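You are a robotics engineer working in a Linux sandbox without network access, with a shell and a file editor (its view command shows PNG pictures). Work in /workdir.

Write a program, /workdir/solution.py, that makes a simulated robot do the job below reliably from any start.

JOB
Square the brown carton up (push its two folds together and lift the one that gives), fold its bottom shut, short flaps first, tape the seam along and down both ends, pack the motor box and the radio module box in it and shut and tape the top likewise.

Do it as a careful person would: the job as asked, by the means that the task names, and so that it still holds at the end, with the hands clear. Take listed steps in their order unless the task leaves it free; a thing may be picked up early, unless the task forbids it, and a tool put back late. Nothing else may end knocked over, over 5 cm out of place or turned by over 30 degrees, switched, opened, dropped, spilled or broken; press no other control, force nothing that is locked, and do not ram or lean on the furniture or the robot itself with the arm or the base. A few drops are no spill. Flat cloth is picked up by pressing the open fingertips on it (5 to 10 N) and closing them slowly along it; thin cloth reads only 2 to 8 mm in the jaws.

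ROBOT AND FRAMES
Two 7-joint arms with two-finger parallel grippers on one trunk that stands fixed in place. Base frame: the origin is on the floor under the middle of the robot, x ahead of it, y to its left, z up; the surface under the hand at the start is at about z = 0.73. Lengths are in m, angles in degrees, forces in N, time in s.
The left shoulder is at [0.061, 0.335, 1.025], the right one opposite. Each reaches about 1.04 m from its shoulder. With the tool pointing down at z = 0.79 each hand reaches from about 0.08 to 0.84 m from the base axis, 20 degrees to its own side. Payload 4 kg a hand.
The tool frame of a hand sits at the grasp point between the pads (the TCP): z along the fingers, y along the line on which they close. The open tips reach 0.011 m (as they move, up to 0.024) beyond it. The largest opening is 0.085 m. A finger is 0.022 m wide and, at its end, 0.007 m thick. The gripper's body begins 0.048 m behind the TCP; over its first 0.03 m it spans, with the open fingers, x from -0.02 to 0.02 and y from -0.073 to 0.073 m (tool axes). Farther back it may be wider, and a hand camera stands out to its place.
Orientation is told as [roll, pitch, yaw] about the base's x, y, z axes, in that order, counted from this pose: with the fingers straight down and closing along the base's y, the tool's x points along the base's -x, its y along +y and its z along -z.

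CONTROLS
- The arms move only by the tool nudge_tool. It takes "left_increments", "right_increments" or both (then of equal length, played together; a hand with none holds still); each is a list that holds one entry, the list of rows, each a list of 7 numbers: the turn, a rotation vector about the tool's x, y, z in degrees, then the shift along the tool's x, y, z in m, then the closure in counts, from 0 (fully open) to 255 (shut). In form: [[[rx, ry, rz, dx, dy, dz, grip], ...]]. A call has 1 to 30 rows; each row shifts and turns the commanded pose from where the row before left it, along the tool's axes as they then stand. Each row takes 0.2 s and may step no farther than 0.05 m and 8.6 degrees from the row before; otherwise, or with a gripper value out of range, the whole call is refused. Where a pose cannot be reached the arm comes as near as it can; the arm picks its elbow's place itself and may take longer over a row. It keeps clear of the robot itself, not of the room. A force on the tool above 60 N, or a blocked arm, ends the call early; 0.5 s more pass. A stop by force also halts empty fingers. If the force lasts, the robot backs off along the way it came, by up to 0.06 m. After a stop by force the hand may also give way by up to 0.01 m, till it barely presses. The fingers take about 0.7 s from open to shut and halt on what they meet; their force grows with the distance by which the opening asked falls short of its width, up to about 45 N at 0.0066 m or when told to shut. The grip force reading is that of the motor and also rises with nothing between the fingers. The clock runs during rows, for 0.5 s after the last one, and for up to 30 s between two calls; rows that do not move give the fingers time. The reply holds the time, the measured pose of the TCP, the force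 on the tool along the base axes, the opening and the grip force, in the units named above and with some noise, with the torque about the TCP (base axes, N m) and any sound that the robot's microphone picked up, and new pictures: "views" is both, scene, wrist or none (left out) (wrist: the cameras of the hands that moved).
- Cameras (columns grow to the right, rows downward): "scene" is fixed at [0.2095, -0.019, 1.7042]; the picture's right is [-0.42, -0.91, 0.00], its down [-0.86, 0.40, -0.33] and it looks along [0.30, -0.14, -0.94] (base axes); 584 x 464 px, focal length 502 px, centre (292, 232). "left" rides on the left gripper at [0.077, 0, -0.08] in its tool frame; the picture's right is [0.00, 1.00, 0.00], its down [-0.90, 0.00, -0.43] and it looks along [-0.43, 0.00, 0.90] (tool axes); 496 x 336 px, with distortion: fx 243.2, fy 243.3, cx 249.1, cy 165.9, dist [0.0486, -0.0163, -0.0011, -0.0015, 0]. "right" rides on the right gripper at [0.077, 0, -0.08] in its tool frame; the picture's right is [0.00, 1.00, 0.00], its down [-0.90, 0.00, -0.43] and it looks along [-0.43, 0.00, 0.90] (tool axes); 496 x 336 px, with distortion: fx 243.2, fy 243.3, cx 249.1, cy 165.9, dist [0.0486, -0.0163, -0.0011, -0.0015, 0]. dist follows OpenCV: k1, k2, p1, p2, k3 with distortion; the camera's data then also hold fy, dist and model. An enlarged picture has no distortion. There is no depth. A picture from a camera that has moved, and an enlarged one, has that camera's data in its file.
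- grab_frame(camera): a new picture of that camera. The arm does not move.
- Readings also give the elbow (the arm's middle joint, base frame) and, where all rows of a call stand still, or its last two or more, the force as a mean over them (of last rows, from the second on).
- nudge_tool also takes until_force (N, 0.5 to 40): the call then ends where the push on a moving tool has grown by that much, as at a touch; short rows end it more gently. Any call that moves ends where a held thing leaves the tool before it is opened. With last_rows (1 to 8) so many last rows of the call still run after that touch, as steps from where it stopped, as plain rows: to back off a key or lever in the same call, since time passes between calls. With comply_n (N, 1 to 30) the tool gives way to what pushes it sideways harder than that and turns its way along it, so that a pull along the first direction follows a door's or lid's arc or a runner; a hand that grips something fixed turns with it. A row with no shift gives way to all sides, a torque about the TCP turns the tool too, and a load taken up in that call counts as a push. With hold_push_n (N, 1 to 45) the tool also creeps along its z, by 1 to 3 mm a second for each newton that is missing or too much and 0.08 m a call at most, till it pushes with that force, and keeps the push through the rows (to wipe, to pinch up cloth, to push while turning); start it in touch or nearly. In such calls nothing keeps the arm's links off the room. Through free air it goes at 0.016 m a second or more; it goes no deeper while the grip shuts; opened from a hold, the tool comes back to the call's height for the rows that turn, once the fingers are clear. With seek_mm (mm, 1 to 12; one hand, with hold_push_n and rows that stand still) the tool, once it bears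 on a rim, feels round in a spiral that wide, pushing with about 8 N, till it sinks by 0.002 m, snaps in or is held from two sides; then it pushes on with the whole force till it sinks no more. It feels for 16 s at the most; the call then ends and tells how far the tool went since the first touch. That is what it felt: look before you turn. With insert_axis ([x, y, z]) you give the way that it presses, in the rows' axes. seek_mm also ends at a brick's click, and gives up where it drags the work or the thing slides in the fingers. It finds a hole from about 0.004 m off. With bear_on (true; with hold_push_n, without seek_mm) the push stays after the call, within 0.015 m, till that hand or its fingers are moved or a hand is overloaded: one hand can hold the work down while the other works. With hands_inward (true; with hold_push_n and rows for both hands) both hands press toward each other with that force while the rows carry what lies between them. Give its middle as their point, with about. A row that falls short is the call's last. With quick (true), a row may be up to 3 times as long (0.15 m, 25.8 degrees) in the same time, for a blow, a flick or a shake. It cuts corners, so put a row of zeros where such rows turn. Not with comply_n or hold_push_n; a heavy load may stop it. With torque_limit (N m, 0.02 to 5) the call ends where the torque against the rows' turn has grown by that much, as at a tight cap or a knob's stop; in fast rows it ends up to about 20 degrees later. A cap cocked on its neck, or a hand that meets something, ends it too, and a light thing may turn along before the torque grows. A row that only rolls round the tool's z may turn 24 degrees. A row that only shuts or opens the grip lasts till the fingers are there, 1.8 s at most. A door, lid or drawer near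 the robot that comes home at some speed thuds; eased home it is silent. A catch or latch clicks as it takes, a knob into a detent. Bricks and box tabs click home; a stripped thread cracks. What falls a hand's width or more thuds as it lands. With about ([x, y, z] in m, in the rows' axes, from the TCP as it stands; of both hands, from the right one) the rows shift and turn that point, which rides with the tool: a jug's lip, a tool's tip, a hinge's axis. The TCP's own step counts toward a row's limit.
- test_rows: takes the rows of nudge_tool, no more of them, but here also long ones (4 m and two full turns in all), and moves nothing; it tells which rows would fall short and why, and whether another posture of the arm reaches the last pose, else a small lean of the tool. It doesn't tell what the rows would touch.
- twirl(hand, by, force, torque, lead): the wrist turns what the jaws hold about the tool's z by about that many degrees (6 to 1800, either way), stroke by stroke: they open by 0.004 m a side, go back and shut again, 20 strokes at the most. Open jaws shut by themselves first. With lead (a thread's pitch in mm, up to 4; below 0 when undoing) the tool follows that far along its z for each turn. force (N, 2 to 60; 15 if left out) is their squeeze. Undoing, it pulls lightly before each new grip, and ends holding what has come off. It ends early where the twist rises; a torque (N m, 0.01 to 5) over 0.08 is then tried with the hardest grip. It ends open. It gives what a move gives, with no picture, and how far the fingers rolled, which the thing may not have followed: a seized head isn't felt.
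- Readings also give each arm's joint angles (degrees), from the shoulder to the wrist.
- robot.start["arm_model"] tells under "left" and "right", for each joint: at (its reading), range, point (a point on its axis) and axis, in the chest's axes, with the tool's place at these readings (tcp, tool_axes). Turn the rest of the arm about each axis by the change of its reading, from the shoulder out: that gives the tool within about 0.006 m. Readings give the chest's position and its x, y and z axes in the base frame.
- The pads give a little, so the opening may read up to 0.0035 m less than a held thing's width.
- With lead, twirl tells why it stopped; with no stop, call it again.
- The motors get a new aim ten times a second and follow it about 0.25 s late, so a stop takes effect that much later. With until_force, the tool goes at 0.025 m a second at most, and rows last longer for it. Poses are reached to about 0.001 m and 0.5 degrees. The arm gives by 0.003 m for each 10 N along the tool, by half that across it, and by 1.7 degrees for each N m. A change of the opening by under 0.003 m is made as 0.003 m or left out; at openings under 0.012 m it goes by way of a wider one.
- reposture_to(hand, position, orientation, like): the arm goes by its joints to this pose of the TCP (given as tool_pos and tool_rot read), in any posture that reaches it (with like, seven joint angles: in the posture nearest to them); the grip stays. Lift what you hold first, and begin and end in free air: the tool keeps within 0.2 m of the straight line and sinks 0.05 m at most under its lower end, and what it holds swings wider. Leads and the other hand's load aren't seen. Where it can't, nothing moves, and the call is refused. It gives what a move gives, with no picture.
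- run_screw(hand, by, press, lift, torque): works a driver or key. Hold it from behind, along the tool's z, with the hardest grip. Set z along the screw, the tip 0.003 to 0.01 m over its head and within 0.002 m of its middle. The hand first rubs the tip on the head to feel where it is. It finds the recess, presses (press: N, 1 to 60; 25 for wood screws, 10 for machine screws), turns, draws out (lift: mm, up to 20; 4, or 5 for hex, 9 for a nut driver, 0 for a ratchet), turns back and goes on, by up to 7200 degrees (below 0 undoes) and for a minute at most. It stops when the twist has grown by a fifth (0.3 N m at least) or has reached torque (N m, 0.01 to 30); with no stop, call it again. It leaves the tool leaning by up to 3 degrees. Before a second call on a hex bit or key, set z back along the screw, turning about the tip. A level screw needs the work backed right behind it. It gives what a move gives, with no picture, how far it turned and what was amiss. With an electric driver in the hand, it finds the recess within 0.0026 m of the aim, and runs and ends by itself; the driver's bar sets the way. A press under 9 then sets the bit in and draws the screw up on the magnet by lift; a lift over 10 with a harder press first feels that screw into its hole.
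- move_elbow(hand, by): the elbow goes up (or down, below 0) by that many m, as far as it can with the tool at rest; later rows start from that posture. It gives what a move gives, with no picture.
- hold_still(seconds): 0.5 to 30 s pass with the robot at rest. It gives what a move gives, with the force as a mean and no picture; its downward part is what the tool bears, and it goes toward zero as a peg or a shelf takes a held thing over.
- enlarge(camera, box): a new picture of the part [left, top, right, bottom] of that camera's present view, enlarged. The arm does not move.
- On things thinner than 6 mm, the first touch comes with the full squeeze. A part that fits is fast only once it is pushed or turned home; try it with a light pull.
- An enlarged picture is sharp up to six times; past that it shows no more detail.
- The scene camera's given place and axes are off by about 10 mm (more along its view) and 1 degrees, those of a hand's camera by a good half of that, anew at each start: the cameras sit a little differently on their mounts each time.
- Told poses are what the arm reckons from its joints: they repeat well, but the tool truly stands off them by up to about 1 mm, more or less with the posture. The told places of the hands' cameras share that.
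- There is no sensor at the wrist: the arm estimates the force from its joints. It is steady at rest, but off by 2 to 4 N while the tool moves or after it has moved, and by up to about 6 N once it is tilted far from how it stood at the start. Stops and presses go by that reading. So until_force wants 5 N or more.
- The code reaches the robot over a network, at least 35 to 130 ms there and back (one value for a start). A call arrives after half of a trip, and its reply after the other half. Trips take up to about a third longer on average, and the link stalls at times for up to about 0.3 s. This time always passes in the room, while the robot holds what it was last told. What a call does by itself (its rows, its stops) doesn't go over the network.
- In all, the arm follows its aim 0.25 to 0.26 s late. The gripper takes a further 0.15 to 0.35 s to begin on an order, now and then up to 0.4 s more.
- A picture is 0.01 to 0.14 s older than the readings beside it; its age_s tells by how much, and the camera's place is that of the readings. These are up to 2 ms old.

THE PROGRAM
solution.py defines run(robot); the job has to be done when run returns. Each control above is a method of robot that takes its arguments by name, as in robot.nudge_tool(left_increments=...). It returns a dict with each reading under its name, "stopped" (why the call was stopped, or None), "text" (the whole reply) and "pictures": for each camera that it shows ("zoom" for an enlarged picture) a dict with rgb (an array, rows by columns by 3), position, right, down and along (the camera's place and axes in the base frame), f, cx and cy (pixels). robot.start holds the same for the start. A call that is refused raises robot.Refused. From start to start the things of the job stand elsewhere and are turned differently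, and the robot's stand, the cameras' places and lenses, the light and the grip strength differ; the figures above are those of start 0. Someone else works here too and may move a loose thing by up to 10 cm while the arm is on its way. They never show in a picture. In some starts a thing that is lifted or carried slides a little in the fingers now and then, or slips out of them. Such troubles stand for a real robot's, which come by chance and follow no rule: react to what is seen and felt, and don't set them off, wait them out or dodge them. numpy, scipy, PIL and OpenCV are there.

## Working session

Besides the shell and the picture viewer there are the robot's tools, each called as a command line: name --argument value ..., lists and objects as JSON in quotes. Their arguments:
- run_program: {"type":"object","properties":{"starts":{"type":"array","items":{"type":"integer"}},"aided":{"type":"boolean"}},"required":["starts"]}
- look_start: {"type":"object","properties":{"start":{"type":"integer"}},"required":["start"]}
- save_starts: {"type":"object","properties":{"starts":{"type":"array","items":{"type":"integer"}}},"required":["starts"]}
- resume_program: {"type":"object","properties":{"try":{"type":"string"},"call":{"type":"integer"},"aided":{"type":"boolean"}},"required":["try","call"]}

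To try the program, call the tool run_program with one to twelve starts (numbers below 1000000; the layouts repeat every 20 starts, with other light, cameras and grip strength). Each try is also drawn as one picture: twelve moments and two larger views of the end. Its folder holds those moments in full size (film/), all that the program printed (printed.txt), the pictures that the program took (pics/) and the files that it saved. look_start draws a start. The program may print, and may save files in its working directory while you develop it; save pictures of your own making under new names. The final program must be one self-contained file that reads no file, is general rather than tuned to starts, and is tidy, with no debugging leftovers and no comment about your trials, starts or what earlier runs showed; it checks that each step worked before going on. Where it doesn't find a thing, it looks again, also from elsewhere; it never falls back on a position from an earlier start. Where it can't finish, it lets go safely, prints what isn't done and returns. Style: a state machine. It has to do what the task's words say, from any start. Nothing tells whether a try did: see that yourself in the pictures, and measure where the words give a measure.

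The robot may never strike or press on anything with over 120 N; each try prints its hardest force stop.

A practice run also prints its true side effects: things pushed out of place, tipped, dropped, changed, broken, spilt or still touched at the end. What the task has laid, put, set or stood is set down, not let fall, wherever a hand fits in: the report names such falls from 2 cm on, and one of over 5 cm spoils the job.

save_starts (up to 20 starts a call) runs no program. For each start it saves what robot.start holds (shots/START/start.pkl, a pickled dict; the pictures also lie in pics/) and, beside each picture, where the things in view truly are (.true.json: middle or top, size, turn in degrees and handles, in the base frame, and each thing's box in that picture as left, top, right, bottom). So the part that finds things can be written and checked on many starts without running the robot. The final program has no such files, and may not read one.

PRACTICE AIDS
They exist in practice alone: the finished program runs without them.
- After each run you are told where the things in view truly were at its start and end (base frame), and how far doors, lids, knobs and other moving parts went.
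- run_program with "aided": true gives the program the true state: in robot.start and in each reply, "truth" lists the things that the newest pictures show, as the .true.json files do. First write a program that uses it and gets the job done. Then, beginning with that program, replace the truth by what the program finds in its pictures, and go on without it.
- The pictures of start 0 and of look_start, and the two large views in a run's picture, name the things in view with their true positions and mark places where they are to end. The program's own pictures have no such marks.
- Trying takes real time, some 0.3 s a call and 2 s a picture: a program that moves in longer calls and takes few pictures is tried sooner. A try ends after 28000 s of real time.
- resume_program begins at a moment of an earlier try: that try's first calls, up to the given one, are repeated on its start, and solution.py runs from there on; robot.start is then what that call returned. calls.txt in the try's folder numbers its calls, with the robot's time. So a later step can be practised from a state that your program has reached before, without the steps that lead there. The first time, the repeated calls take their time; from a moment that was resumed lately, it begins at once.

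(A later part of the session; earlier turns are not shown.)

run_program --starts '[1,2,3,7,12,15]' --aided true

```text
start 1: the program ran to its end; ended at 673 s after 400 calls; force stops 0; side effects: none; picture: runs/059_start1/film.png
truly, at the start (base frame, m): brown carton middle [0.312, -0.16, 0.732], turned -69.0 degrees; motor box middle [0.538, 0.138, 0.75], turned -90.0 degrees; brown carton inside top [0.273, -0.176, 0.803], turned -69.0 degrees; radio module box middle [0.466, -0.011, 0.746], turned 156.0 degrees; brown carton back top flap middle [0.441, -0.26, 0.741], turned to 0.0 degrees (shut 90.0, open 0.0); brown carton back wall middle [0.363, -0.291, 0.741], turned to 178.0 degrees (shut 90.0, open 0.0); carton leaflet middle [0.718, -0.246, 0.863], turned -97.0 degrees; red tape gun middle [0.393, -0.533, 0.759], turned 20.0 degrees; brown carton back bottom flap middle [0.285, -0.321, 0.741], turned to 0.0 degrees (shut 90.0, open 0.0); brown carton front top flap middle [0.39, -0.13, 0.732], turned to 0.0 degrees (shut 90.0, open 0.0); folded orange t-shirt middle [0.39, 0.318, 0.761], turned -89.0 degrees; brown carton left top flap middle [0.376, -0.103, 0.738], turned to 0.0 degrees (shut 90.0, open 0.0); folded orange t-shirt middle [0.393, 0.322, 0.74], turned -91.0 degrees; brown carton left wall middle [0.301, -0.132, 0.738], turned to 2.0 degrees (shut 90.0, open 0.0); brown carton front bottom flap middle [0.234, -0.191, 0.732], turned to 0.0 degrees (shut 90.0, open 0.0); brown carton left bottom flap middle [0.227, -0.161, 0.738], turned to 0.0 degrees (shut 90.0, open 0.0)
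truly, at the end (base frame, m): brown carton middle [0.387, 0.013, 0.732], turned 16.0 degrees; motor box middle [0.569, 0.333, 0.75], turned -90.0 degrees; brown carton inside top [0.398, -0.028, 0.803], turned 16.0 degrees; radio module box middle [0.57, 0.453, 0.746], turned -91.0 degrees; brown carton back bottom flap middle [0.406, -0.055, 0.848], turned to 50.6 degrees (shut 90.0, open 0.0); brown carton back wall middle [0.387, 0.013, 0.875], turned to 90.2 degrees (shut 90.0, open 0.0); brown carton back top flap middle [0.364, 0.093, 0.875], turned to 0.9 degrees (shut 90.0, open 0.0); brown carton right bottom flap middle [0.463, -0.014, 0.804], turned to 86.8 degrees (shut 90.0, open 0.0); brown carton left bottom flap middle [0.336, -0.05, 0.804], turned to 86.8 degrees (shut 90.0, open 0.0); brown carton right top flap middle [0.463, 0.117, 0.803], turned to 0.2 degrees (shut 90.0, open 0.0); brown carton right wall middle [0.485, 0.04, 0.804], turned to 89.8 degrees (shut 90.0, open 0.0); folded orange t-shirt middle [0.39, 0.318, 0.761], turned -89.0 degrees; brown carton left wall middle [0.289, -0.015, 0.804], turned to 89.8 degrees (shut 90.0, open 0.0); brown carton front bottom flap middle [0.406, -0.056, 0.759], turned to 50.3 degrees (shut 90.0, open 0.0); folded orange t-shirt middle [0.393, 0.322, 0.74], turned -91.0 degrees; brown carton left top flap middle [0.267, 0.062, 0.804], turned to 0.0 degrees (shut 90.0, open 0.0)
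truly, parts that move: brown carton back top flap turns from 90 (shut) to 0 (open) degrees: 0 at the start, -0.2 to 7 on the way, 0.9 at the end; brown carton back wall turns from 90 (shut) to 0 (open) degrees: 178 at the start, 45 to 178 on the way, 90.2 at the end; brown carton back bottom flap turns from 90 (shut) to 0 (open) degrees: 0 at the start, 0 to 89.1 on the way, 50.6 at the end; brown carton front top flap turns from 90 (shut) to 0 (open) degrees: 0 at the start, -8.6 to 1.4 on the way, 0 at the end; brown carton left top flap turns from 90 (shut) to 0 (open) degrees: 0 at the start, 0 to 0 on the way, 0 at the end; brown carton left wall turns from 90 (shut) to 0 (open) degrees: 2 at the start, 2 to 135 on the way, 89.8 at the end; brown carton front bottom flap turns from 90 (shut) to 0 (open) degrees: 0 at the start, 0 to 89.9 on the way, 50.3 at the end; brown carton left bottom flap turns from 90 (shut) to 0 (open) degrees: 0 at the start, 0 to 111.7 on the way, 86.8 at the end

start 2: the program ran to its end; ended at 901 s after 504 calls; force stops 0; side effects: none; picture: runs/059_start2/film.png
truly, at the start (base frame, m): brown carton middle [0.482, -0.204, 0.732], turned -78.0 degrees; motor box middle [0.486, 0.175, 0.75], turned 149.0 degrees; brown carton inside top [0.441, -0.213, 0.803], turned -78.0 degrees; radio module box middle [0.508, 0.011, 0.746], turned 150.0 degrees; brown carton back bottom flap middle [0.429, -0.358, 0.741], turned to 0.0 degrees (shut 90.0, open 0.0); brown carton back wall middle [0.511, -0.341, 0.741], turned to 178.0 degrees (shut 90.0, open 0.0); brown carton back top flap middle [0.593, -0.324, 0.741], turned to 0.0 degrees (shut 90.0, open 0.0); red tape gun middle [0.538, -0.5, 0.759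], turned 3.0 degrees; brown carton front bottom flap middle [0.4, -0.221, 0.732], turned to 0.0 degrees (shut 90.0, open 0.0); brown carton left bottom flap middle [0.398, -0.191, 0.738], turned to 0.0 degrees (shut 90.0, open 0.0); brown carton left wall middle [0.476, -0.174, 0.738], turned to 2.0 degrees (shut 90.0, open 0.0); brown carton front top flap middle [0.564, -0.187, 0.732], turned to 0.0 degrees (shut 90.0, open 0.0); brown carton left top flap middle [0.554, -0.158, 0.738], turned to 0.0 degrees (shut 90.0, open 0.0); folded orange t-shirt middle [0.54, 0.368, 0.761], turned -89.0 degrees
truly, at the end (base frame, m): brown carton middle [0.478, -0.049, 0.78], turned 16.0 degrees; folded orange t-shirt middle [0.54, 0.368, 0.761], turned -89.0 degrees; brown carton back top flap middle [0.509, -0.153, 0.828], turned to 90.2 degrees (shut 90.0, open 0.0); brown carton left top flap middle [0.435, -0.137, 0.824], turned to 90.0 degrees (shut 90.0, open 0.0); brown carton back wall middle [0.519, -0.187, 0.78], turned to 90.2 degrees (shut 90.0, open 0.0); red tape gun middle [0.539, -0.534, 0.759], turned 20.0 degrees; brown carton left wall middle [0.401, -0.147, 0.78], turned to 89.8 degrees (shut 90.0, open 0.0); brown carton front top flap middle [0.488, -0.084, 0.828], turned to 90.3 degrees (shut 90.0, open 0.0); brown carton right top flap middle [0.562, -0.1, 0.824], turned to 90.0 degrees (shut 90.0, open 0.0); brown carton right wall middle [0.596, -0.09, 0.78], turned to 89.8 degrees (shut 90.0, open 0.0)
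truly, parts that move: brown carton back bottom flap turns from 90 (shut) to 0 (open) degrees: 0 at the start, 0 to 90.3 on the way, 90 at the end; brown carton back wall turns from 90 (shut) to 0 (open) degrees: 178 at the start, 45 to 178 on the way, 90.2 at the end; brown carton back top flap turns from 90 (shut) to 0 (open) degrees: 0 at the start, 0 to 90.3 on the way, 90.2 at the end; brown carton front bottom flap turns from 90 (shut) to 0 (open) degrees: 0 at the start, -1.5 to 90 on the way, 90 at the end; brown carton left bottom flap turns from 90 (shut) to 0 (open) degrees: 0 at the start, 0 to 113.2 on the way, 89.7 at the end; brown carton left wall turns from 90 (shut) to 0 (open) degrees: 2 at the start, 2 to 135 on the way, 89.8 at the end; brown carton front top flap turns from 90 (shut) to 0 (open) degrees: 0 at the start, -0.5 to 90.3 on the way, 90.3 at the end; brown carton left top flap turns from 90 (shut) to 0 (open) degrees: 0 at the start, 0 to 114.3 on the way, 90 at the end

start 3: the program ran to its end; ended at 731 s after 446 calls; force stops 0; side effects: none; picture: runs/059_start3/film.png
truly, at the start (base frame, m): brown carton middle [0.364, -0.21, 0.732], turned -60.0 degrees; motor box middle [0.369, 0.031, 0.75], turned 178.0 degrees; brown carton inside top [0.327, -0.231, 0.803], turned -60.0 degrees; radio module box middle [0.475, 0.052, 0.746], turned 82.0 degrees; red tape gun middle [0.479, -0.52, 0.759], turned 22.0 degrees; brown carton back bottom flap middle [0.36, -0.373, 0.741], turned to 0.0 degrees (shut 90.0, open 0.0); brown carton back wall middle [0.433, -0.332, 0.741], turned to 178.0 degrees (shut 90.0, open 0.0); carton leaflet middle [0.723, -0.108, 0.863], turned -100.0 degrees; brown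 carton back top flap middle [0.506, -0.291, 0.741], turned to 0.0 degrees (shut 90.0, open 0.0); brown carton left top flap middle [0.419, -0.145, 0.738], turned to 0.0 degrees (shut 90.0, open 0.0); folded orange t-shirt middle [0.39, 0.318, 0.761], turned -89.0 degrees; brown carton front top flap middle [0.437, -0.169, 0.732], turned to 0.0 degrees (shut 90.0, open 0.0); brown carton front bottom flap middle [0.291, -0.252, 0.732], turned to 0.0 degrees (shut 90.0, open 0.0); folded orange t-shirt middle [0.393, 0.322, 0.74], turned -91.0 degrees; brown carton left bottom flap middle [0.279, -0.223, 0.738], turned to 0.0 degrees (shut 90.0, open 0.0); brown carton left wall middle [0.349, -0.184, 0.738], turned to 2.0 degrees (shut 90.0, open 0.0)
truly, at the end (base frame, m): brown carton middle [0.382, -0.018, 0.732], turned 17.0 degrees; motor box middle [0.569, 0.456, 0.75], turned 179.0 degrees; brown carton inside top [0.394, -0.058, 0.803], turned 17.0 degrees; radio module box middle [0.569, 0.335, 0.746], turned 0.0 degrees; brown carton back top flap middle [0.357, 0.062, 0.875], turned to 0.9 degrees (shut 90.0, open 0.0); brown carton back bottom flap middle [0.403, -0.086, 0.848], turned to 50.7 degrees (shut 90.0, open 0.0); brown carton back wall middle [0.382, -0.018, 0.875], turned to 90.1 degrees (shut 90.0, open 0.0); brown carton right top flap middle [0.455, 0.089, 0.803], turned to 0.1 degrees (shut 90.0, open 0.0); brown carton left bottom flap middle [0.332, -0.082, 0.804], turned to 86.8 degrees (shut 90.0, open 0.0); brown carton right bottom flap middle [0.459, -0.043, 0.804], turned to 86.8 degrees (shut 90.0, open 0.0); brown carton right wall middle [0.479, 0.012, 0.804], turned to 89.9 degrees (shut 90.0, open 0.0); brown carton front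 bottom flap middle [0.403, -0.086, 0.759], turned to 50.7 degrees (shut 90.0, open 0.0); brown carton left wall middle [0.285, -0.048, 0.804], turned to 89.9 degrees (shut 90.0, open 0.0); folded orange t-shirt middle [0.39, 0.318, 0.761], turned -89.0 degrees; brown carton left top flap middle [0.261, 0.028, 0.804], turned to 0.0 degrees (shut 90.0, open 0.0); folded orange t-shirt middle [0.393, 0.322, 0.74], turned -91.0 degrees
truly, parts that move: brown carton back bottom flap turns from 90 (shut) to 0 (open) degrees: 0 at the start, 0 to 89 on the way, 50.7 at the end; brown carton back wall turns from 90 (shut) to 0 (open) degrees: 178 at the start, 45 to 178 on the way, 90.1 at the end; brown carton back top flap turns from 90 (shut) to 0 (open) degrees: 0 at the start, -1.6 to 1.9 on the way, 0.9 at the end; brown carton left top flap turns from 90 (shut) to 0 (open) degrees: 0 at the start, 0 to 0 on the way, 0 at the end; brown carton front top flap turns from 90 (shut) to 0 (open) degrees: 0 at the start, -2.4 to 9.9 on the way, 1.1 at the end; brown carton front bottom flap turns from 90 (shut) to 0 (open) degrees: 0 at the start, 0 to 90.4 on the way, 50.7 at the end; brown carton left bottom flap turns from 90 (shut) to 0 (open) degrees: 0 at the start, 0 to 116 on the way, 86.8 at the end; brown carton left wall turns from 90 (shut) to 0 (open) degrees: 2 at the start, 2 to 135 on the way, 89.9 at the end

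start 7: the program ran to its end; ended at 463 s after 268 calls; force stops 0; side effects: none; picture: runs/059_start7/film.png
truly, at the start (base frame, m): brown carton middle [0.328, -0.105, 0.732], turned -97.0 degrees; motor box middle [0.464, 0.113, 0.75], turned 70.0 degrees; brown carton inside top [0.286, -0.1, 0.803], turned -97.0 degrees; radio module box middle [0.311, 0.097, 0.746], turned -174.0 degrees; carton leaflet middle [0.645, -0.132, 0.863], turned -89.0 degrees; brown carton back top flap middle [0.395, -0.254, 0.741], turned to 0.0 degrees (shut 90.0, open 0.0); brown carton front top flap middle [0.411, -0.115, 0.732], turned to 0.0 degrees (shut 90.0, open 0.0); brown carton back wall middle [0.311, -0.244, 0.741], turned to 178.0 degrees (shut 90.0, open 0.0); brown carton left top flap middle [0.411, -0.085, 0.738], turned to 0.0 degrees (shut 90.0, open 0.0); folded orange t-shirt middle [0.39, 0.418, 0.761], turned -89.0 degrees; folded orange t-shirt middle [0.393, 0.422, 0.74], turned -91.0 degrees; brown carton left wall middle [0.332, -0.075, 0.738], turned to 2.0 degrees (shut 90.0, open 0.0); red tape gun middle [0.518, -0.494, 0.759], turned -7.0 degrees; brown carton back bottom flap middle [0.228, -0.234, 0.741], turned to 0.0 degrees (shut 90.0, open 0.0); brown carton front bottom flap middle [0.245, -0.095, 0.732], turned to 0.0 degrees (shut 90.0, open 0.0); brown carton left bottom flap middle [0.252, -0.066, 0.738], turned to 0.0 degrees (shut 90.0, open 0.0)
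truly, at the end (base frame, m): brown carton middle [0.386, 0.087, 0.732], turned -90.0 degrees; motor box middle [0.57, 0.337, 0.75], turned 89.0 degrees; brown carton inside top [0.344, 0.087, 0.803], turned -90.0 degrees; radio module box middle [0.57, 0.457, 0.746], turned -180.0 degrees; folded orange t-shirt middle [0.39, 0.418, 0.761], turned -89.0 degrees; folded orange t-shirt middle [0.393, 0.422, 0.74], turned -91.0 degrees; red tape gun middle [0.518, -0.494, 0.759], turned -7.0 degrees; carton leaflet middle [0.645, -0.132, 0.863], turned -89.0 degrees; brown carton left top flap middle [0.466, 0.117, 0.738], turned to 0.0 degrees (shut 90.0, open 0.0); brown carton left wall middle [0.386, 0.117, 0.738], turned to 2.0 degrees (shut 90.0, open 0.0); brown carton front top flap middle [0.47, 0.087, 0.732], turned to 0.1 degrees (shut 90.0, open 0.0); brown carton right top flap middle [0.465, -0.083, 0.734], turned to 0.1 degrees (shut 90.0, open 0.0); brown carton left bottom flap middle [0.306, 0.118, 0.738], turned to 0.0 degrees (shut 90.0, open 0.0); brown carton right wall middle [0.385, -0.083, 0.734], turned to 2.0 degrees (shut 90.0, open 0.0)
truly, parts that move: brown carton back top flap turns from 90 (shut) to 0 (open) degrees: 0 at the start, 0 to 0 on the way, 0 at the end; brown carton front top flap turns from 90 (shut) to 0 (open) degrees: 0 at the start, 0 to 0.1 on the way, 0.1 at the end; brown carton back wall turns from 90 (shut) to 0 (open) degrees: 178 at the start, 178 to 178 on the way, 178 at the end; brown carton left top flap turns from 90 (shut) to 0 (open) degrees: 0 at the start, 0 to 0 on the way, 0 at the end; brown carton left wall turns from 90 (shut) to 0 (open) degrees: 2 at the start, 2 to 2 on the way, 2 at the end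; brown carton back bottom flap turns from 90 (shut) to 0 (open) degrees: 0 at the start, 0 to 0 on the way, 0 at the end; brown carton front bottom flap turns from 90 (shut) to 0 (open) degrees: 0 at the start, 0 to 0 on the way, 0 at the end; brown carton left bottom flap turns from 90 (shut) to 0 (open) degrees: 0 at the start, 0 to 0 on the way, 0 at the end

start 12: the program ran to its end; ended at 649 s after 417 calls; force stops 0; side effects: none; picture: runs/059_start12/film.png
truly, at the start (base frame, m): brown carton middle [0.489, -0.116, 0.732], turned 15.0 degrees; motor box middle [0.571, 0.103, 0.75], turned -5.0 degrees; brown carton inside top [0.5, -0.157, 0.803], turned 15.0 degrees; radio module box middle [0.498, 0.212, 0.746], turned 140.0 degrees; brown carton left bottom flap middle [0.48, -0.201, 0.738], turned to 0.0 degrees (shut 90.0, open 0.0); brown carton left wall middle [0.46, -0.124, 0.738], turned to 2.0 degrees (shut 90.0, open 0.0); folded orange t-shirt middle [0.49, 0.418, 0.761], turned -89.0 degrees; brown carton front bottom flap middle [0.511, -0.197, 0.732], turned to 0.0 degrees (shut 90.0, open 0.0); brown carton left top flap middle [0.44, -0.046, 0.738], turned to 0.0 degrees (shut 90.0, open 0.0); brown carton back top flap middle [0.603, 0.001, 0.741], turned to 0.0 degrees (shut 90.0, open 0.0); folded orange t-shirt middle [0.493, 0.422, 0.74], turned -91.0 degrees; brown carton front top flap middle [0.468, -0.035, 0.732], turned to 0.0 degrees (shut 90.0, open 0.0); brown carton right top flap middle [0.633, 0.004, 0.734], turned to -0.0 degrees (shut 90.0, open 0.0); red tape gun middle [0.529, -0.369, 0.759], turned 16.0 degrees; brown carton back bottom flap middle [0.646, -0.162, 0.741], turned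 to 0.0 degrees (shut 90.0, open 0.0); brown carton back wall middle [0.625, -0.081, 0.741], turned to 178.0 degrees (shut 90.0, open 0.0)
truly, at the end (base frame, m): brown carton middle [0.421, 0.115, 0.732], turned 19.0 degrees; motor box middle [0.665, 0.453, 0.75], turned 0.0 degrees; radio module box middle [0.665, 0.333, 0.746], turned -90.0 degrees; brown carton back bottom flap middle [0.445, 0.048, 0.848], turned to 49.3 degrees (shut 90.0, open 0.0); brown carton back wall middle [0.421, 0.115, 0.875], turned to 90.2 degrees (shut 90.0, open 0.0); brown carton back top flap middle [0.394, 0.194, 0.876], turned to -0.5 degrees (shut 90.0, open 0.0); brown carton left bottom flap middle [0.374, 0.05, 0.804], turned to 86.9 degrees (shut 90.0, open 0.0); brown carton right top flap middle [0.491, 0.224, 0.804], turned to 0.2 degrees (shut 90.0, open 0.0); brown carton right bottom flap middle [0.499, 0.093, 0.804], turned to 86.7 degrees (shut 90.0, open 0.0); brown carton left wall middle [0.325, 0.082, 0.804], turned to 89.8 degrees (shut 90.0, open 0.0); brown carton front bottom flap middle [0.444, 0.048, 0.759], turned to 50.8 degrees (shut 90.0, open 0.0); folded orange t-shirt middle [0.49, 0.418, 0.761], turned -89.0 degrees; brown carton right wall middle [0.517, 0.149, 0.804], turned to 89.8 degrees (shut 90.0, open 0.0); brown carton left top flap middle [0.298, 0.157, 0.804], turned to 0.0 degrees (shut 90.0, open 0.0); folded orange t-shirt middle [0.493, 0.422, 0.74], turned -91.0 degrees; brown carton front top flap middle [0.393, 0.194, 0.732], turned to -0.1 degrees (shut 90.0, open 0.0)
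truly, parts that move: brown carton left bottom flap turns from 90 (shut) to 0 (open) degrees: 0 at the start, 0 to 111.8 on the way, 86.9 at the end; brown carton left wall turns from 90 (shut) to 0 (open) degrees: 2 at the start, 2 to 135 on the way, 89.8 at the end; brown carton front bottom flap turns from 90 (shut) to 0 (open) degrees: 0 at the start, -1.5 to 90.4 on the way, 50.8 at the end; brown carton left top flap turns from 90 (shut) to 0 (open) degrees: 0 at the start, 0 to 0 on the way, 0 at the end; brown carton back top flap turns from 90 (shut) to 0 (open) degrees: 0 at the start, -4.3 to 4.5 on the way, -0.5 at the end; brown carton front top flap turns from 90 (shut) to 0 (open) degrees: 0 at the start, -6.5 to 2.1 on the way, -0.1 at the end; brown carton right top flap turns from 90 (shut) to 0 (open) degrees: -0 at the start, -0 to 0.2 on the way, 0.2 at the end; brown carton back bottom flap turns from 90 (shut) to 0 (open) degrees: 0 at the start, -1.3 to 86.9 on the way, 49.3 at the end

start 15: the program ran to its end; ended at 669 s after 402 calls; force stops 0; side effects: none; picture: runs/059_start15/film.png
truly, at the start (base frame, m): brown carton middle [0.598, -0.104, 0.732], turned -112.0 degrees; motor box middle [0.477, 0.133, 0.75], turned -107.0 degrees; brown carton inside top [0.559, -0.088, 0.803], turned -112.0 degrees; radio module box middle [0.422, -0.074, 0.746], turned -8.0 degrees; folded orange t-shirt middle [0.54, 0.318, 0.761], turned -89.0 degrees; folded orange t-shirt middle [0.543, 0.322, 0.74], turned -91.0 degrees; brown carton back bottom flap middle [0.467, -0.202, 0.741], turned to 0.0 degrees (shut 90.0, open 0.0); brown carton right bottom flap middle [0.459, -0.231, 0.734], turned to -0.0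 degrees (shut 90.0, open 0.0); brown carton back wall middle [0.544, -0.234, 0.741], turned to 178.0 degrees (shut 90.0, open 0.0); brown carton back top flap middle [0.622, -0.266, 0.741], turned to 0.0 degrees (shut 90.0, open 0.0); brown carton left bottom flap middle [0.536, -0.046, 0.738], turned to 0.0 degrees (shut 90.0, open 0.0); brown carton front bottom flap middle [0.52, -0.072, 0.732], turned to 0.0 degrees (shut 90.0, open 0.0); brown carton left wall middle [0.609, -0.077, 0.738], turned to 2.0 degrees (shut 90.0, open 0.0); brown carton front top flap middle [0.675, -0.136, 0.732], turned to 0.0 degrees (shut 90.0, open 0.0); brown carton left top flap middle [0.683, -0.107, 0.738], turned to 0.0 degrees (shut 90.0, open 0.0)
truly, at the end (base frame, m): brown carton middle [0.462, 0.045, 0.732], turned 13.0 degrees; motor box middle [0.722, 0.332, 0.75], turned -1.0 degrees; brown carton inside top [0.472, 0.004, 0.803], turned 13.0 degrees; radio module box middle [0.721, 0.453, 0.746], turned 0.0 degrees; brown carton back bottom flap middle [0.48, -0.029, 0.853], turned to 38.6 degrees (shut 90.0, open 0.0); brown carton back wall middle [0.463, 0.045, 0.875], turned to 90.3 degrees (shut 90.0, open 0.0); brown carton back top flap middle [0.444, 0.126, 0.875], turned to 0.7 degrees (shut 90.0, open 0.0); brown carton left bottom flap middle [0.408, -0.016, 0.804], turned to 86.2 degrees (shut 90.0, open 0.0); brown carton right bottom flap middle [0.538, 0.014, 0.804], turned to 85.7 degrees (shut 90.0, open 0.0); brown carton right top flap middle [0.543, 0.146, 0.803], turned to 0.2 degrees (shut 90.0, open 0.0); brown carton left wall middle [0.363, 0.022, 0.804], turned to 89.7 degrees (shut 90.0, open 0.0); folded orange t-shirt middle [0.54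, 0.318, 0.761], turned -89.0 degrees; brown carton front bottom flap middle [0.479, -0.028, 0.756], turned to 42.5 degrees (shut 90.0, open 0.0); brown carton right wall middle [0.562, 0.068, 0.804], turned to 89.7 degrees (shut 90.0, open 0.0); folded orange t-shirt middle [0.543, 0.322, 0.74], turned -91.0 degrees; brown carton left top flap middle [0.345, 0.1, 0.804], turned to 0.3 degrees (shut 90.0, open 0.0)
truly, parts that move: brown carton back bottom flap turns from 90 (shut) to 0 (open) degrees: 0 at the start, -0.6 to 76.5 on the way, 38.6 at the end; brown carton right bottom flap turns from 90 (shut) to 0 (open) degrees: -0 at the start, -0.2 to 115.6 on the way, 85.7 at the end; brown carton back wall turns from 90 (shut) to 0 (open) degrees: 178 at the start, 45 to 178 on the way, 90.3 at the end; brown carton back top flap turns from 90 (shut) to 0 (open) degrees: 0 at the start, -1.1 to 13.4 on the way, 0.7 at the end; brown carton left bottom flap turns from 90 (shut) to 0 (open) degrees: 0 at the start, 0 to 108.1 on the way, 86.2 at the end; brown carton front bottom flap turns from 90 (shut) to 0 (open) degrees: 0 at the start, -0.7 to 88.9 on the way, 42.5 at the end; brown carton left wall turns from 90 (shut) to 0 (open) degrees: 2 at the start, 2 to 135 on the way, 89.7 at the end; brown carton front top flap turns from 90 (shut) to 0 (open) degrees: 0 at the start, -3.6 to 11.9 on the way, 0.4 at the end
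```

```bash
cd /workdir; cut -c1-200 runs/059_start2/log.txt; echo; echo ======1; sed -n '/^fold the long/,$p' runs/059_start1/log.txt | cut -c1-200 | head -50
```

```text
find the things
   [0] t=0 [16, 37, -30, 54, 17, 91, 139] [45, 25, 73, 92, -24, 80, -149]
   [12] saw flat carton [ 0.495 -0.271] -77.9 [] q=0.65 moved 7 err [-1.6  1.7] 0.1  (1.5s)
   cams [ 3.2 -1.8 -5.9  0.3 -0.  -0.1  0.2] [ 2.2  5.3 -7.4  0.2 -0.   0.2  0.1]
   edge 0.338 leaflet [ 0.757 -0.243] 8 0.234 cloth [0.428 0.239 0.639 0.752] flat [ 0.488 -0.021] site [ 0.49 -0.12] 14 0.039
move the boxes out of the way
   [43] t=61 [-7, 11, -1, 90, 0, 77, 35] [4, 23, 30, 102, -36, 68, -57]
   [49] saw motor box [0.486 0.174] -28.2 [] q=0.96 moved 4 err [-0.5 -0.5] 2.8  (0.1s)
   [71] saw radio module box [0.507 0.01 ] -29.9 [] q=0.81 moved 5 err [-0.5 -1. ] 0.1  (0.2s)
lay the flat carton ready
   [87] t=138 [-7, 57, 14, 34, -12, 88, -74] [2, 11, 10, 91, -2, 77, 38]
   [93] saw flat carton [ 0.497 -0.271] -77.7 [] q=0.79 moved 1 err [0.  1.1] 0.3  (0.6s)
      [98] confirm flat carton 452/453
      [100] align l lag [1. 1. 4.] F [-2.  3.  8.] r lag [-0. -0.  6.] F [-4.  1. 14.]
      [102] align l lag [1. 0. 4.] F [-2. -0.  7.] r lag [ 5. -0.  6.] F [ 8. -1.  8.]
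square the carton up
   [103] t=170 [22, 36, 0, 93, -18, 50, -79] [29, 35, 18, 97, -30, 54, -64]
   [106] saw flat carton [ 0.489 -0.021] -88.4 [] q=0.81 moved 1 err [-0.2  1.1] 0.6  (0.3s)
      [112] confirm flat carton 326/329
      [115] square l lag [ 3. 23. -2.] F [-2. 37.  1.] r lag [  0. -24.  -2.] F [ -1. -36.   3.]
      [117] square l lag [ 1. -1.  6.] F [0. 2. 9.] r lag [-0. -0. -1.] F [ 1. -1. -4.]
      [118] stop: stopped in row 3 (left hand): the held thing left the tool; the commanded pose is now the measured one
      [121] square l lag [ 0. -4.  8.] F [-1. -1. 13.]
      [122] stop: stopped in row 6 (left hand): the held thing left the tool; the commanded pose is now the measured one
stand the carton bottom up
   [125] t=220 [26, 31, -12, 76, -10, 60, -33] [-25, 28, 2, 81, -22, 82, -55]
   [133] saw opened carton [ 0.491 -0.093] 3.2 [86.] q=0.85 moved 27 err [0.3 0.1] 0.2 BBF0 BTF0 BW94 FBF0 FTF0 LBF0 LTF0 LW86 RBF0 RTF0 RW86 (0.4s)
      [142] carry_carton l lag [-0.  4.  0.] F [-4.  7.  4.] r lag [ 0. -4. -0.] F [ 2. -6. -1.]
      [145] sweep l lag [ 1.  6. -1.] F [-4.  9.  3.] r lag [ 1. -5. -1.] F [-1. -6. -2.]
      [147] carry_carton l lag [-1.  3.  0.] F [-5.  7.  5.] r lag [ 1. -5.  0.] F [ 5. -6.  1.]
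fold the short flaps
   [152] t=265 [-4, 11, 1, 90, 0, 77, 36] [-16, 12, -7, 89, 1, 78, 38]
   [156] saw upturned carton [ 0.491 -0.115] 11.6 [-0.  0.  5.  1.] q=0.65 moved 5 err [1.4 4.2] 0.6 BBF0 BTF0 BW86 FBF0 FTF0 LBF0 LTF0 LW94 RBF0 RW94 (1.8s)
      [166] confirm upturned carton 246/256
fold the long flaps
   [170] t=297 [36, 48, 6, 41, -17, 86, -43] [13, 20, -34, 96, 25, 70, 136]
   [177] saw upturned carton [ 0.495 -0.117] 10.8 [-0. 60. -2. 60.] q=0.82 moved 4 err [0.5 0.9] -0.2 BBF0 BTF0 BW90 FBF-1 FTF1 LBF58 LTF0 LW90 RBF60 RTF0 RW90 (2.4s)
      [182] confirm upturned carton 569/585
      [191] fold_long l lag [ 1. -3.  7.] F [-1. -4. 11.] r lag [0. 2. 5.] F [2. 3. 9.]
tape the seam
   [193] t=346 [31, 20, 4, 89, -30, 54, -114] [7, 25, 15, 82, -35, 85, -64]
   [196] saw upturned carton [ 0.494 -0.116] 10.9 [41. 69. 40. 70.] q=0.82 moved 0 err [0.6 0. ] -0.1 BBF40 BTF0 BW90 FBF39 FTF1 LBF86 LTF0 LW90 RBF86 RTF0 RW90 (1.5s)
   [201] saw tape gun [ 0.492 -0.52 ] 2.6 [] q=0.97 moved 46 err [ 0.4 -0.6] -0.4  (0.1s)
   [203] saw tape gun [ 0.492 -0.52 ] 2.7 [] q=0.92 moved 0 err [ 0.3 -0.7] -0.3  (0.0s)
      [208] confirm tape gun 137/138
      [216] confirm upturned carton 152/158
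        [217] roller [126.   0. -57.] 92 FR [ 2.  -0.2 -5. ] FL [-1.1  0.6  1.7] w 0.022 
      [220] run_gun l lag [ 0. -1.  9.] F [ 0.  1. 12.]
        [220] roller [126.   1. -57.] 92 FR [ 1.4  0.4 -6. ] FL [ 0.2  1.2 11.9] w 0.022 
      [221] roll r lag [3. 0. 3.] F [ 9.  3. -7.]
        [221] roller [110.   0. -54.] 90 FR [ 9.   1.4 -7. ] FL [-2.4  1.4 11. ] w 0.0224 
        [222] roller [107.   1.   5.] 92 FR [ 3.7 -1.2 -4.6] FL [-0.  -0.2  9.3] w 0.0224 rip rip
        [223] roller [94.  0. 15.] 92 FR [-0.6  2.5 -5.1] FL [-0.1  0.2  8.5] w 0.022 
        [224] roller [42.  2. 13.] 92 FR [5.5 1.6 2.3] FL [0.2 0.4 7.5] w 0.022 rip rip
      [225] stop: stopped in row 3 (left hand): the held thing left the tool; the commanded pose is now the measured one
        [226] roller [43.  2. 13.] 92 FR [4.5 0.6 3.8] FL [ 0.3 -0.8 -0.7] w 0.022 
      [231] run_gun l lag [ 0. -1.  9.] F [-3.  1. 13.]
        [231] roller [43.  1. 12.] 92 FR [3.  1.6 2.6] FL [-2.5  1.9 13.1] w 0.022 
        [234] roller [-101.    1.    8.] 29 FR [3.7 0.9 4.6] FL [-2.7  1.5 13. ] w 0.022 rip rip rip rip rip rip rip rip
        [235] roller [-122.   -0.  -10.] 31 FR [ 2.6  1.2 -4.3] FL [-2.7  1.6 13.1] w 0.022 
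      [236] roll r lag [-3.  1. -2.] F [-6. -1. -8.]
        [236] roller [-107.    2.   -8.] 33 FR [-6.3 -0.1 -8. ] FL [ 0.6 -0.3 11.1] w 0.0224 rip
        [237] roller [-106.    2.  -55.] 33 FR [-5.5  0.7 -3.2] FL [ 0.7 -0.4 10.9] w 0.0224 rip
      [238] heard: snap
        [238] roller [-110.    3.  -56.] 56 FR [-7.4 -0.4 -2.7] FL [ 0.4  0.2 10.9] w 0.0224 snap
        [239] roller [-134.   -1.   38.] 54 FR [ 1.9  2.2 -6.5] FL [ 0.2  0.2 11.3] w 0.0224 
      [240] stop: stopped in row 3 (left hand): the held thing left the tool; the commanded pose is now the measured one
   heard {'snap': 1, 'rip': 14}
check the tape
   [254] t=464 [7, 22, 0, 72, -38, 84, -88] [-20, 28, 4, 91, -2, 60, 29]
   [258] saw upturned carton [ 0.5   -0.114] 13.1 [87. 86. 87. 90.] q=0.73 moved 6 err [-0.1  0.8] 0.1 BBF90 BTF1 BW90 FBF90 FTF2 LBF90 LTF0 LW90 RBF90 RTF0 RW90 (0.7s)
tape [np.float64(1.0), np.float64(0.5), np.float64(1.0)]
turn the carton upright
   [261] t=470 [10, 57, -6, 32, -37, 99, -80] [-7, 12, 16, 113, -53, 64, -65]
   [264] saw upturned carton [ 0.5   -0.115] 12.9 [87. 85. 86. 90.] q=0.75 moved 0 err [-0.   0.4] -0.1 BBF90 BTF1 BW90 FBF90 FTF2 LBF90 LTF0 LW90 RBF90 RTF0 RW90 (0.6s)
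      [272] carry_carton l lag [-1.  3.  1.] F [-5.  9.  6.] r lag [ 3. -5.  1.] F [ 3. -8. -3.]
      [276] sweep l lag [2. 4. 0.] F [-1.  8.  2.] r lag [ 3. -6.  0.] F [ 3. -8. -1.]
      [278] sweep l lag [ 1.  5. -1.] F [-3.  9.  3.] r lag [ 2. -5. -0.] F [ 2. -8. -3.]
      [281] sweep l lag [-1.  3. -0.] F [-3.  8.  5.] r lag [ 3. -4.  0.] F [ 2. -6. -1.]
      [282] carry_carton l lag [-1.  3.  0.] F [-5.  6.  6.] r lag [ 3. -5.  1.] F [ 2. -5.  0.]
pack the boxes
   [289] t=519 [-21, 13, -19, 89, 4, 78, 32] [-15, 12, -6, 89, 1, 77, 38]
   [293] saw upright carton [ 0.492 -0.12 ] 14.5 [3. 0. 1. 1.] q=0.89 moved 2 err [0.6 0.7] 0.5 BBF90 BTF1 BW90 FBF90 FTF1 LBF90 LTF0 LW90 RBF90 RTF0 RW90 (0.2s)
      [294] joints right [-7, 46, 4, 37, -30, 115, -57] elbow [0.3631, -0.3782, 1.3129]
   inside {} {'radio module box': array([366., 505.,  16.]), 'motor box': array([335., 388.,  20.])}
   [303] saw radio module box [0.719 0.46 ] 89.7 [] q=1.00 moved 1 err [-0.2 -1. ] -0.3  (0.1s)
      [321] confirm upright carton 155/180
pack the boxes
   [326] t=582 [37, 53, -18, 37, 14, 90, 116] [-8, 46, 4, 37, -30, 115, -57]
   [333] saw upright carton [ 0.492 -0.12 ] 14.5 [2. 0. 1. 1.] q=0.88 moved 0 err [0.7 0.3] 0.5 BBF90 BTF1 BW90 FBF90 FTF1 LBF90 LTF0 LW90 RBF90 RTF0 RW90 (0.2s)
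      [334] joints right [-9, 46, 0, 38, -27, 114, -58] elbow [0.3611, -0.3859, 1.3132]
   inside {'radio module box': np.float64(0.03864382668425306)} {'radio module box': array([41., -2., 23.]), 'motor box': array([335., 388.,  20.])}
   [344] saw motor box [0.719 0.339] 87.4 [] q=0.78 moved 1 err [-0.1 -0.6] -0.6  (0.2s)
      [358] confirm upright carton 164/181
pack the boxes
   [363] t=647 [46, 44, -8, 54, 5, 81, -67] [-9, 46, 0, 38, -27, 114, -58]
   [367] saw upright carton [ 0.492 -0.12 ] 14.5 [2. 0. 1. 1.] q=0.88 moved 0 err [0.8 0.3] 0.5 BBF90 BTF1 BW90 FBF90 FTF0 LBF90 LTF0 LW90 RBF90 RTF0 RW90 (0.2s)
      [368] joints right [-9, 46, 0, 37, -27, 115, -58] elbow [0.3632, -0.3839, 1.312]
   inside {'radio module box': np.float64(0.037550896277334635), 'motor box': np.float64(-0.04162390777787303)} {'radio module box': array([41., -2., 23.]), 'motor box': array([-40.,  -0.,  27.])}
fold the short flaps
   [371] t=656 [52, 54, 12, 29, -6, 102, -149] [-9, 46, 0, 37, -27, 115, -58]
   [375] saw upright carton [ 0.492 -0.119] 14.5 [3. 0. 1. 1.] q=0.88 moved 0 err [1.  0.5] 0.5 BBF90 BTF1 BW90 FBF90 FTF0 LBF90 LTF0 LW90 RBF90 RTF0 RW90 (0.6s)
      [385] confirm upright carton 295/296
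fold the long flaps
   [389] t=687 [31, 50, -9, 51, -5, 73, -49] [19, 22, -24, 104, 27, 57, 137]
   [396] saw upright carton [ 0.495 -0.119] 14.8 [ 1. 60.  1. 60.] q=0.90 moved 3 err [0.6 0.2] -0.2 BBF90 BTF1 BW90 FBF90 FTF0 LBF90 LTF59 LW90 RBF90 RTF59 RW90 (2.6s)
      [400] confirm upright carton 558/568
      [408] fold l lag [ 1. -2.  6.] F [-3. -1.  9.]
      [409] fold_long l lag [ 1. -4.  7.] F [-1. -3. 11.] r lag [2. 1. 6.] F [-0.  0.  6.]
tape the seam
   [411] t=735 [29, 23, 0, 98, -32, 40, -112] [13, 31, 25, 86, -40, 81, -52]
   [414] saw upright carton [ 0.494 -0.119] 15.0 [41. 68. 40. 69.] q=0.89 moved 0 err [0.9 0.1] -0.0 BBF90 BTF40 BW90 FBF90 FTF39 LBF90 LTF86 LW90 RBF90 RTF86 RW90 (1.4s)
   [419] saw tape gun [ 0.496 -0.52 ] 2.2 [] q=0.96 moved 5 err [ 1.5 -0.9] 0.2  (0.0s)
      [424] confirm tape gun 136/138
      [428] stop: stopped in row 5 (right hand): the held thing left the tool; the commanded pose is now the measured one
      at [('tape', 1391), ('run_gun', 1416), ('rise', 299)] (array([0.553, 0.006, 1.028]), [13, 42, -7, 57, -27, 85, -80]) (array([ 0.499, -0.519,  0.864]), [-11, 34, 18, 96, -13, 51, 37])
setback: a thing slipped out of the fingers
tape the seam
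   [435] t=769 [-17, 12, -14, 90, 3, 77, 32] [2, 11, 10, 90, -2, 78, 38]
   [439] saw upright carton [ 0.494 -0.119] 15.0 [41. 68. 39. 69.] q=0.90 moved 0 err [0.9 0.3] 0.0 BBF90 BTF40 BW90 FBF90 FTF39 LBF90 LTF86 LW90 RTF86 RW90 (1.4s)
   [444] saw tape gun [ 0.496 -0.568] 20.8 [] q=0.95 moved 49 err [ 1.1 -0.9] -0.2  (0.3s)
   [446] saw tape gun [ 0.495 -0.568] 20.6 [] q=0.94 moved 1 err [-0.3 -1. ] -0.4  (0.0s)
      [450] confirm tape gun 136/136
      [458] confirm upright carton 203/207
        [459] roller [125.   1. -59.] 92 FR [ 0.7  1.2 -5.7] FL [-3.7  0.7  0.1] w 0.022 
      [462] run_gun l lag [ 1. -1.  9.] F [-1.  1. 13.]
        [462] roller [125.   1. -58.] 92 FR [ 3.   1.6 -5.2] FL [-0.7  1.2 12.7] w 0.022 
      [463] roll r lag [3. 1. 1.] F [10.  3. -7.]
        [463] roller [109.   1. -57.] 90 FR [10.9  0.5 -7.4] FL [-1.5 -0.1 10.6] w 0.0224 rip
      [464] heard: snap, rip, rip
        [464] roller [106.  -0.   3.] 92 FR [ 3.8  2.7 -3.7] FL [-1.6  0.  10.4] w 0.0224 snap rip rip
        [465] roller [92.  1. 14.] 92 FR [ 5.   1.9 -1.4] FL [-0.6  0.7  9.9] w 0.022 
        [466] roller [42.  3. 13.] 92 FR [2.8 2.  6.5] FL [-0.6  0.5  9.8] w 0.022 rip rip
      [467] stop: stopped in row 3 (left hand): the held thing left the tool; the commanded pose is now the measured one
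        [468] roller [42.  2. 13.] 92 FR [ 2.2 -0.1  5.3] FL [-0.   0.6 -0.2] w 0.022 
      [473] run_gun l lag [ 0.  0. 10.] F [-3.  3. 19.]
        [473] roller [42.  2. 13.] 92 FR [3.  2.  4.5] FL [-2.3  3.8 18.8] w 0.022 
        [476] roller [-100.    0.    9.] 29 FR [3.2 0.7 4.2] FL [-2.2  3.6 18.7] w 0.0224 rip rip rip rip rip rip rip rip
        [477] roller [-122.    0.  -12.] 32 FR [ 1.9  1.  -5.2] FL [-2.3  3.7 18.9] w 0.022 
      [478] roll r lag [-3. -0. -2.] F [-8. -2. -6.]
        [478] roller [-108.    1.   -9.] 34 FR [-7.7  0.1 -6.4] FL [ 1.3 -0.1 13.8] w 0.0224 rip
      [479] heard: rip, snap, rip
        [479] roller [-108.    1.  -57.] 33 FR [-5.4  0.9 -4.7] FL [ 1.  -0.2 13.9] w 0.0224 rip snap rip
      [480] heard: snap
      [480] roll r lag [-5. -0.  0.] F [-9. -3. -2.]
        [480] roller [-114.    4.  -56.] 57 FR [-9.4 -0.5 -1.7] FL [ 1.1 -0.2 13.7] w 0.0224 snap
        [481] roller [-136.   -0.   38.] 55 FR [ 2.3  0.6 -7.9] FL [ 1.  -0.3 13.6] w 0.022 
   heard {'snap': 3, 'rip': 16}
check the tape
   [493] t=886 [3, 24, -7, 82, -36, 73, -83] [-29, 30, -1, 86, 0, 62, 48]
   [497] saw upright carton [ 0.499 -0.118] 16.5 [87. 84. 86. 90.] q=0.86 moved 5 err [0.4 0.2] 0.5 BBF90 BTF90 BW90 FBF90 FTF90 LBF90 LTF90 LW90 RTF90 RW90 (0.2s)
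tape [np.float64(1.0), np.float64(1.0), np.float64(0.75)]
the carton is packed and taped

======1
fold the long flaps
   [199] t=357 [42, 38, 6, 61, -16, 75, -50] [2, 12, -49, 107, 24, 67, 136]
   [206] saw upturned carton [ 0.427 -0.13 ] 15.4 [ 3. 60. -2. 60.] q=0.80 moved 7 err [-0.3 -2.4] -1.6 BBF0 BTF1 BW92 FBF0 FTF0 LBF57 LTF0 LW88 RBF61 RTF0 RW88 (3.9s)
      [211] confirm upturned carton 560/585
      [219] fold l lag [ 2. -0.  6.] F [0. 1. 7.]
      [220] fold_long l lag [ 2. -1.  6.] F [ 0. -2.  7.] r lag [3. 1. 5.] F [ 1.  0. 11.]
tape the seam
   [222] t=406 [43, 12, 8, 100, -28, 46, -125] [-2, 18, 3, 91, -29, 82, -62]
   [225] saw upturned carton [ 0.425 -0.127] 15.9 [41. 70. 42. 70.] q=0.88 moved 4 err [-1.2 -0.4] 0.9 BBF40 BTF-0 BW91 FBF41 FTF1 LBF87 LTF0 LW89 RBF87 RTF0 RW89 (1.4s)
   [230] saw tape gun [ 0.355 -0.566] 19.8 [] q=0.94 moved 86 err [ 0.2 -1. ] -0.2  (0.3s)
   [232] saw tape gun [ 0.355 -0.565] 19.5 [] q=0.94 moved 1 err [ 0.2 -0.1] -0.5  (0.0s)
      [236] confirm tape gun 140/141
      [244] confirm upturned carton 173/177
        [245] roller [129.  -3. -57.] 92 FR [-0.1 -1.7 -5.4] FL [-0.1  1.5 -0.9] w 0.022 
      [248] run_gun l lag [ 1. -2.  9.] F [ 1.  1. 13.]
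        [248] roller [130.  -3. -57.] 91 FR [-0.1 -1.1 -5.8] FL [ 1.1  0.7 13.1] w 0.022 
        [249] roller [105.  -2. -55.] 91 FR [ 2.6 -2.4 -4.6] FL [ 0.7  0.9 11.7] w 0.022 
        [250] roller [107.  -1.   4.] 92 FR [ 0.2 -1.6 -6.3] FL [ 0.2  0.2 10.9] w 0.022 
        [251] roller [96. -2. 14.] 92 FR [ 0.5 -2.7 -5.7] FL [ 0.3  0.1 10.6] w 0.022 
        [252] roller [45. -1.  7.] 92 FR [-0.5 -1.7 -5. ] FL [ 0.3  0.1 10.5] w 0.022 
      [253] stop: stopped in row 3 (left hand): the held thing left the tool; the commanded pose is now the measured one
        [254] roller [43.  0.  8.] 92 FR [-0.5 -2.2 -4.7] FL [-1.5 -1.1  0.2] w 0.022 
      [256] sweep l lag [-4. -4.  2.] F [-8. -4.  3.]
      [259] run_gun l lag [-0.  1. 10.] F [-9.  3. 17.]
        [259] roller [52. -3.  7.] 90 FR [ 5.5 -3.1 -4.8] FL [-7.6  5.1 16.9] w 0.0252 
        [262] roller [-104.    2.    5.] 31 FR [ 1.8 -2.3  0.5] FL [-0.2  0.2 -2. ] w 0.022 
        [263] roller [-121.    2.   -3.] 30 FR [-1.6 -0.5  4.3] FL [-0.3  0.3 -2.2] w 0.023 
        [264] roller [-102.   -1.   -3.] 32 FR [-1.3 -2.5 -6.2] FL [-0.2  0.1 -2. ] w 0.0223 
        [265] roller [-100.    2.  -43.] 30 FR [-5.  -0.1  6. ] FL [-0.4  0.2 -2.1] w 0.0216 
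        [266] roller [-106.    1.  -52.] 55 FR [-4.5 -1.8  3.2] FL [-0.5  0.4 -2.4] w 0.0216 
        [267] roller [-135.   -1.   40.] 55 FR [-1.6 -2.6 -5.3] FL [ 0.1 -0.2 -2.1] w 0.0216 
      [268] rise l lag [ 5.  4. -1.] F [-1. -1. -1.]
      [270] joints right [-33, 17, -8, 123, -55, 112, 16] elbow [0.161, -0.4019, 1.4272]
      [271] joints right [-33, 17, -8, 123, -55, 112, 16] elbow [0.161, -0.4019, 1.4272]
      [272] joints right [-32, 17, -9, 123, -56, 112, 16] elbow [0.16, -0.401, 1.427]
   heard {}
check the tape
   [279] t=521 [13, 13, 5, 85, -39, 80, -87] [-40, 17, -1, 109, 0, 53, 57]
      [280] sweep l lag [ 4.  5. -1.] F [0. 0. 0.] r lag [0. 1. 1.] F [-0. -2. -1.]
      [281] sweep l lag [ 4.  4. -1.] F [0. 0. 0.] r lag [0. 1. 1.] F [ 0. -1.  1.]
   [283] saw upturned carton [ 0.389 -0.25 ] -3.1 [87. 90. 92. 90.] q=0.65 moved 129 err [ 0.5 -1.3] -0.1 BBF51 BTF1 BW90 FBF51 FTF-1 LBF87 LTF0 LW90 RBF87 RW90 (0.7s)
      [284] sweep l lag [ 5.  3. -0.] F [-0.  0. -2.] r lag [1. 1. 1.] F [ 1. -1. -1.]
   [286] saw upturned carton [ 0.388 -0.248] -2.2 [54. 90. 90. 90.] q=0.67 moved 2 err [-0.1  0.6] 0.8 BBF51 BTF1 BW90 FBF51 FTF-1 LBF87 LTF0 LW90 RBF87 RTF0 RW90 (0.7s)
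      [287] sweep l lag [ 6.  5. -2.] F [-0.  1. -0.] r lag [ 1.  1. -0.] F [ 2. -1. -1.]
tape [np.float64(0.0), np.float64(0.0), np.float64(0.0)]
turn the carton upright
   [289] t=532 [27, 60, -6, 27, -37, 99, -83] [-50, 13, 30, 113, -38, 87, -37]
      [290] sweep l lag [ 6.  4. -2.] F [-1.  0. -1.] r lag [-0. -0.  1.] F [ 1. -2. -1.]
      [291] sweep l lag [ 6.  4. -1.] F [-2.  0. -1.] r lag [-0.  1.  0.] F [ 1. -1. -1.]
   [293] saw upturned carton [ 0.389 -0.248] -1.8 [90. 90. 53. 90.] q=0.64 moved 1 err [0.6 0.9] 1.2 BBF51 BTF1 BW90 FBF51 FTF-1 LBF87 LTF0 LW90 RBF87 RTF0 RW90 (0.7s)
```

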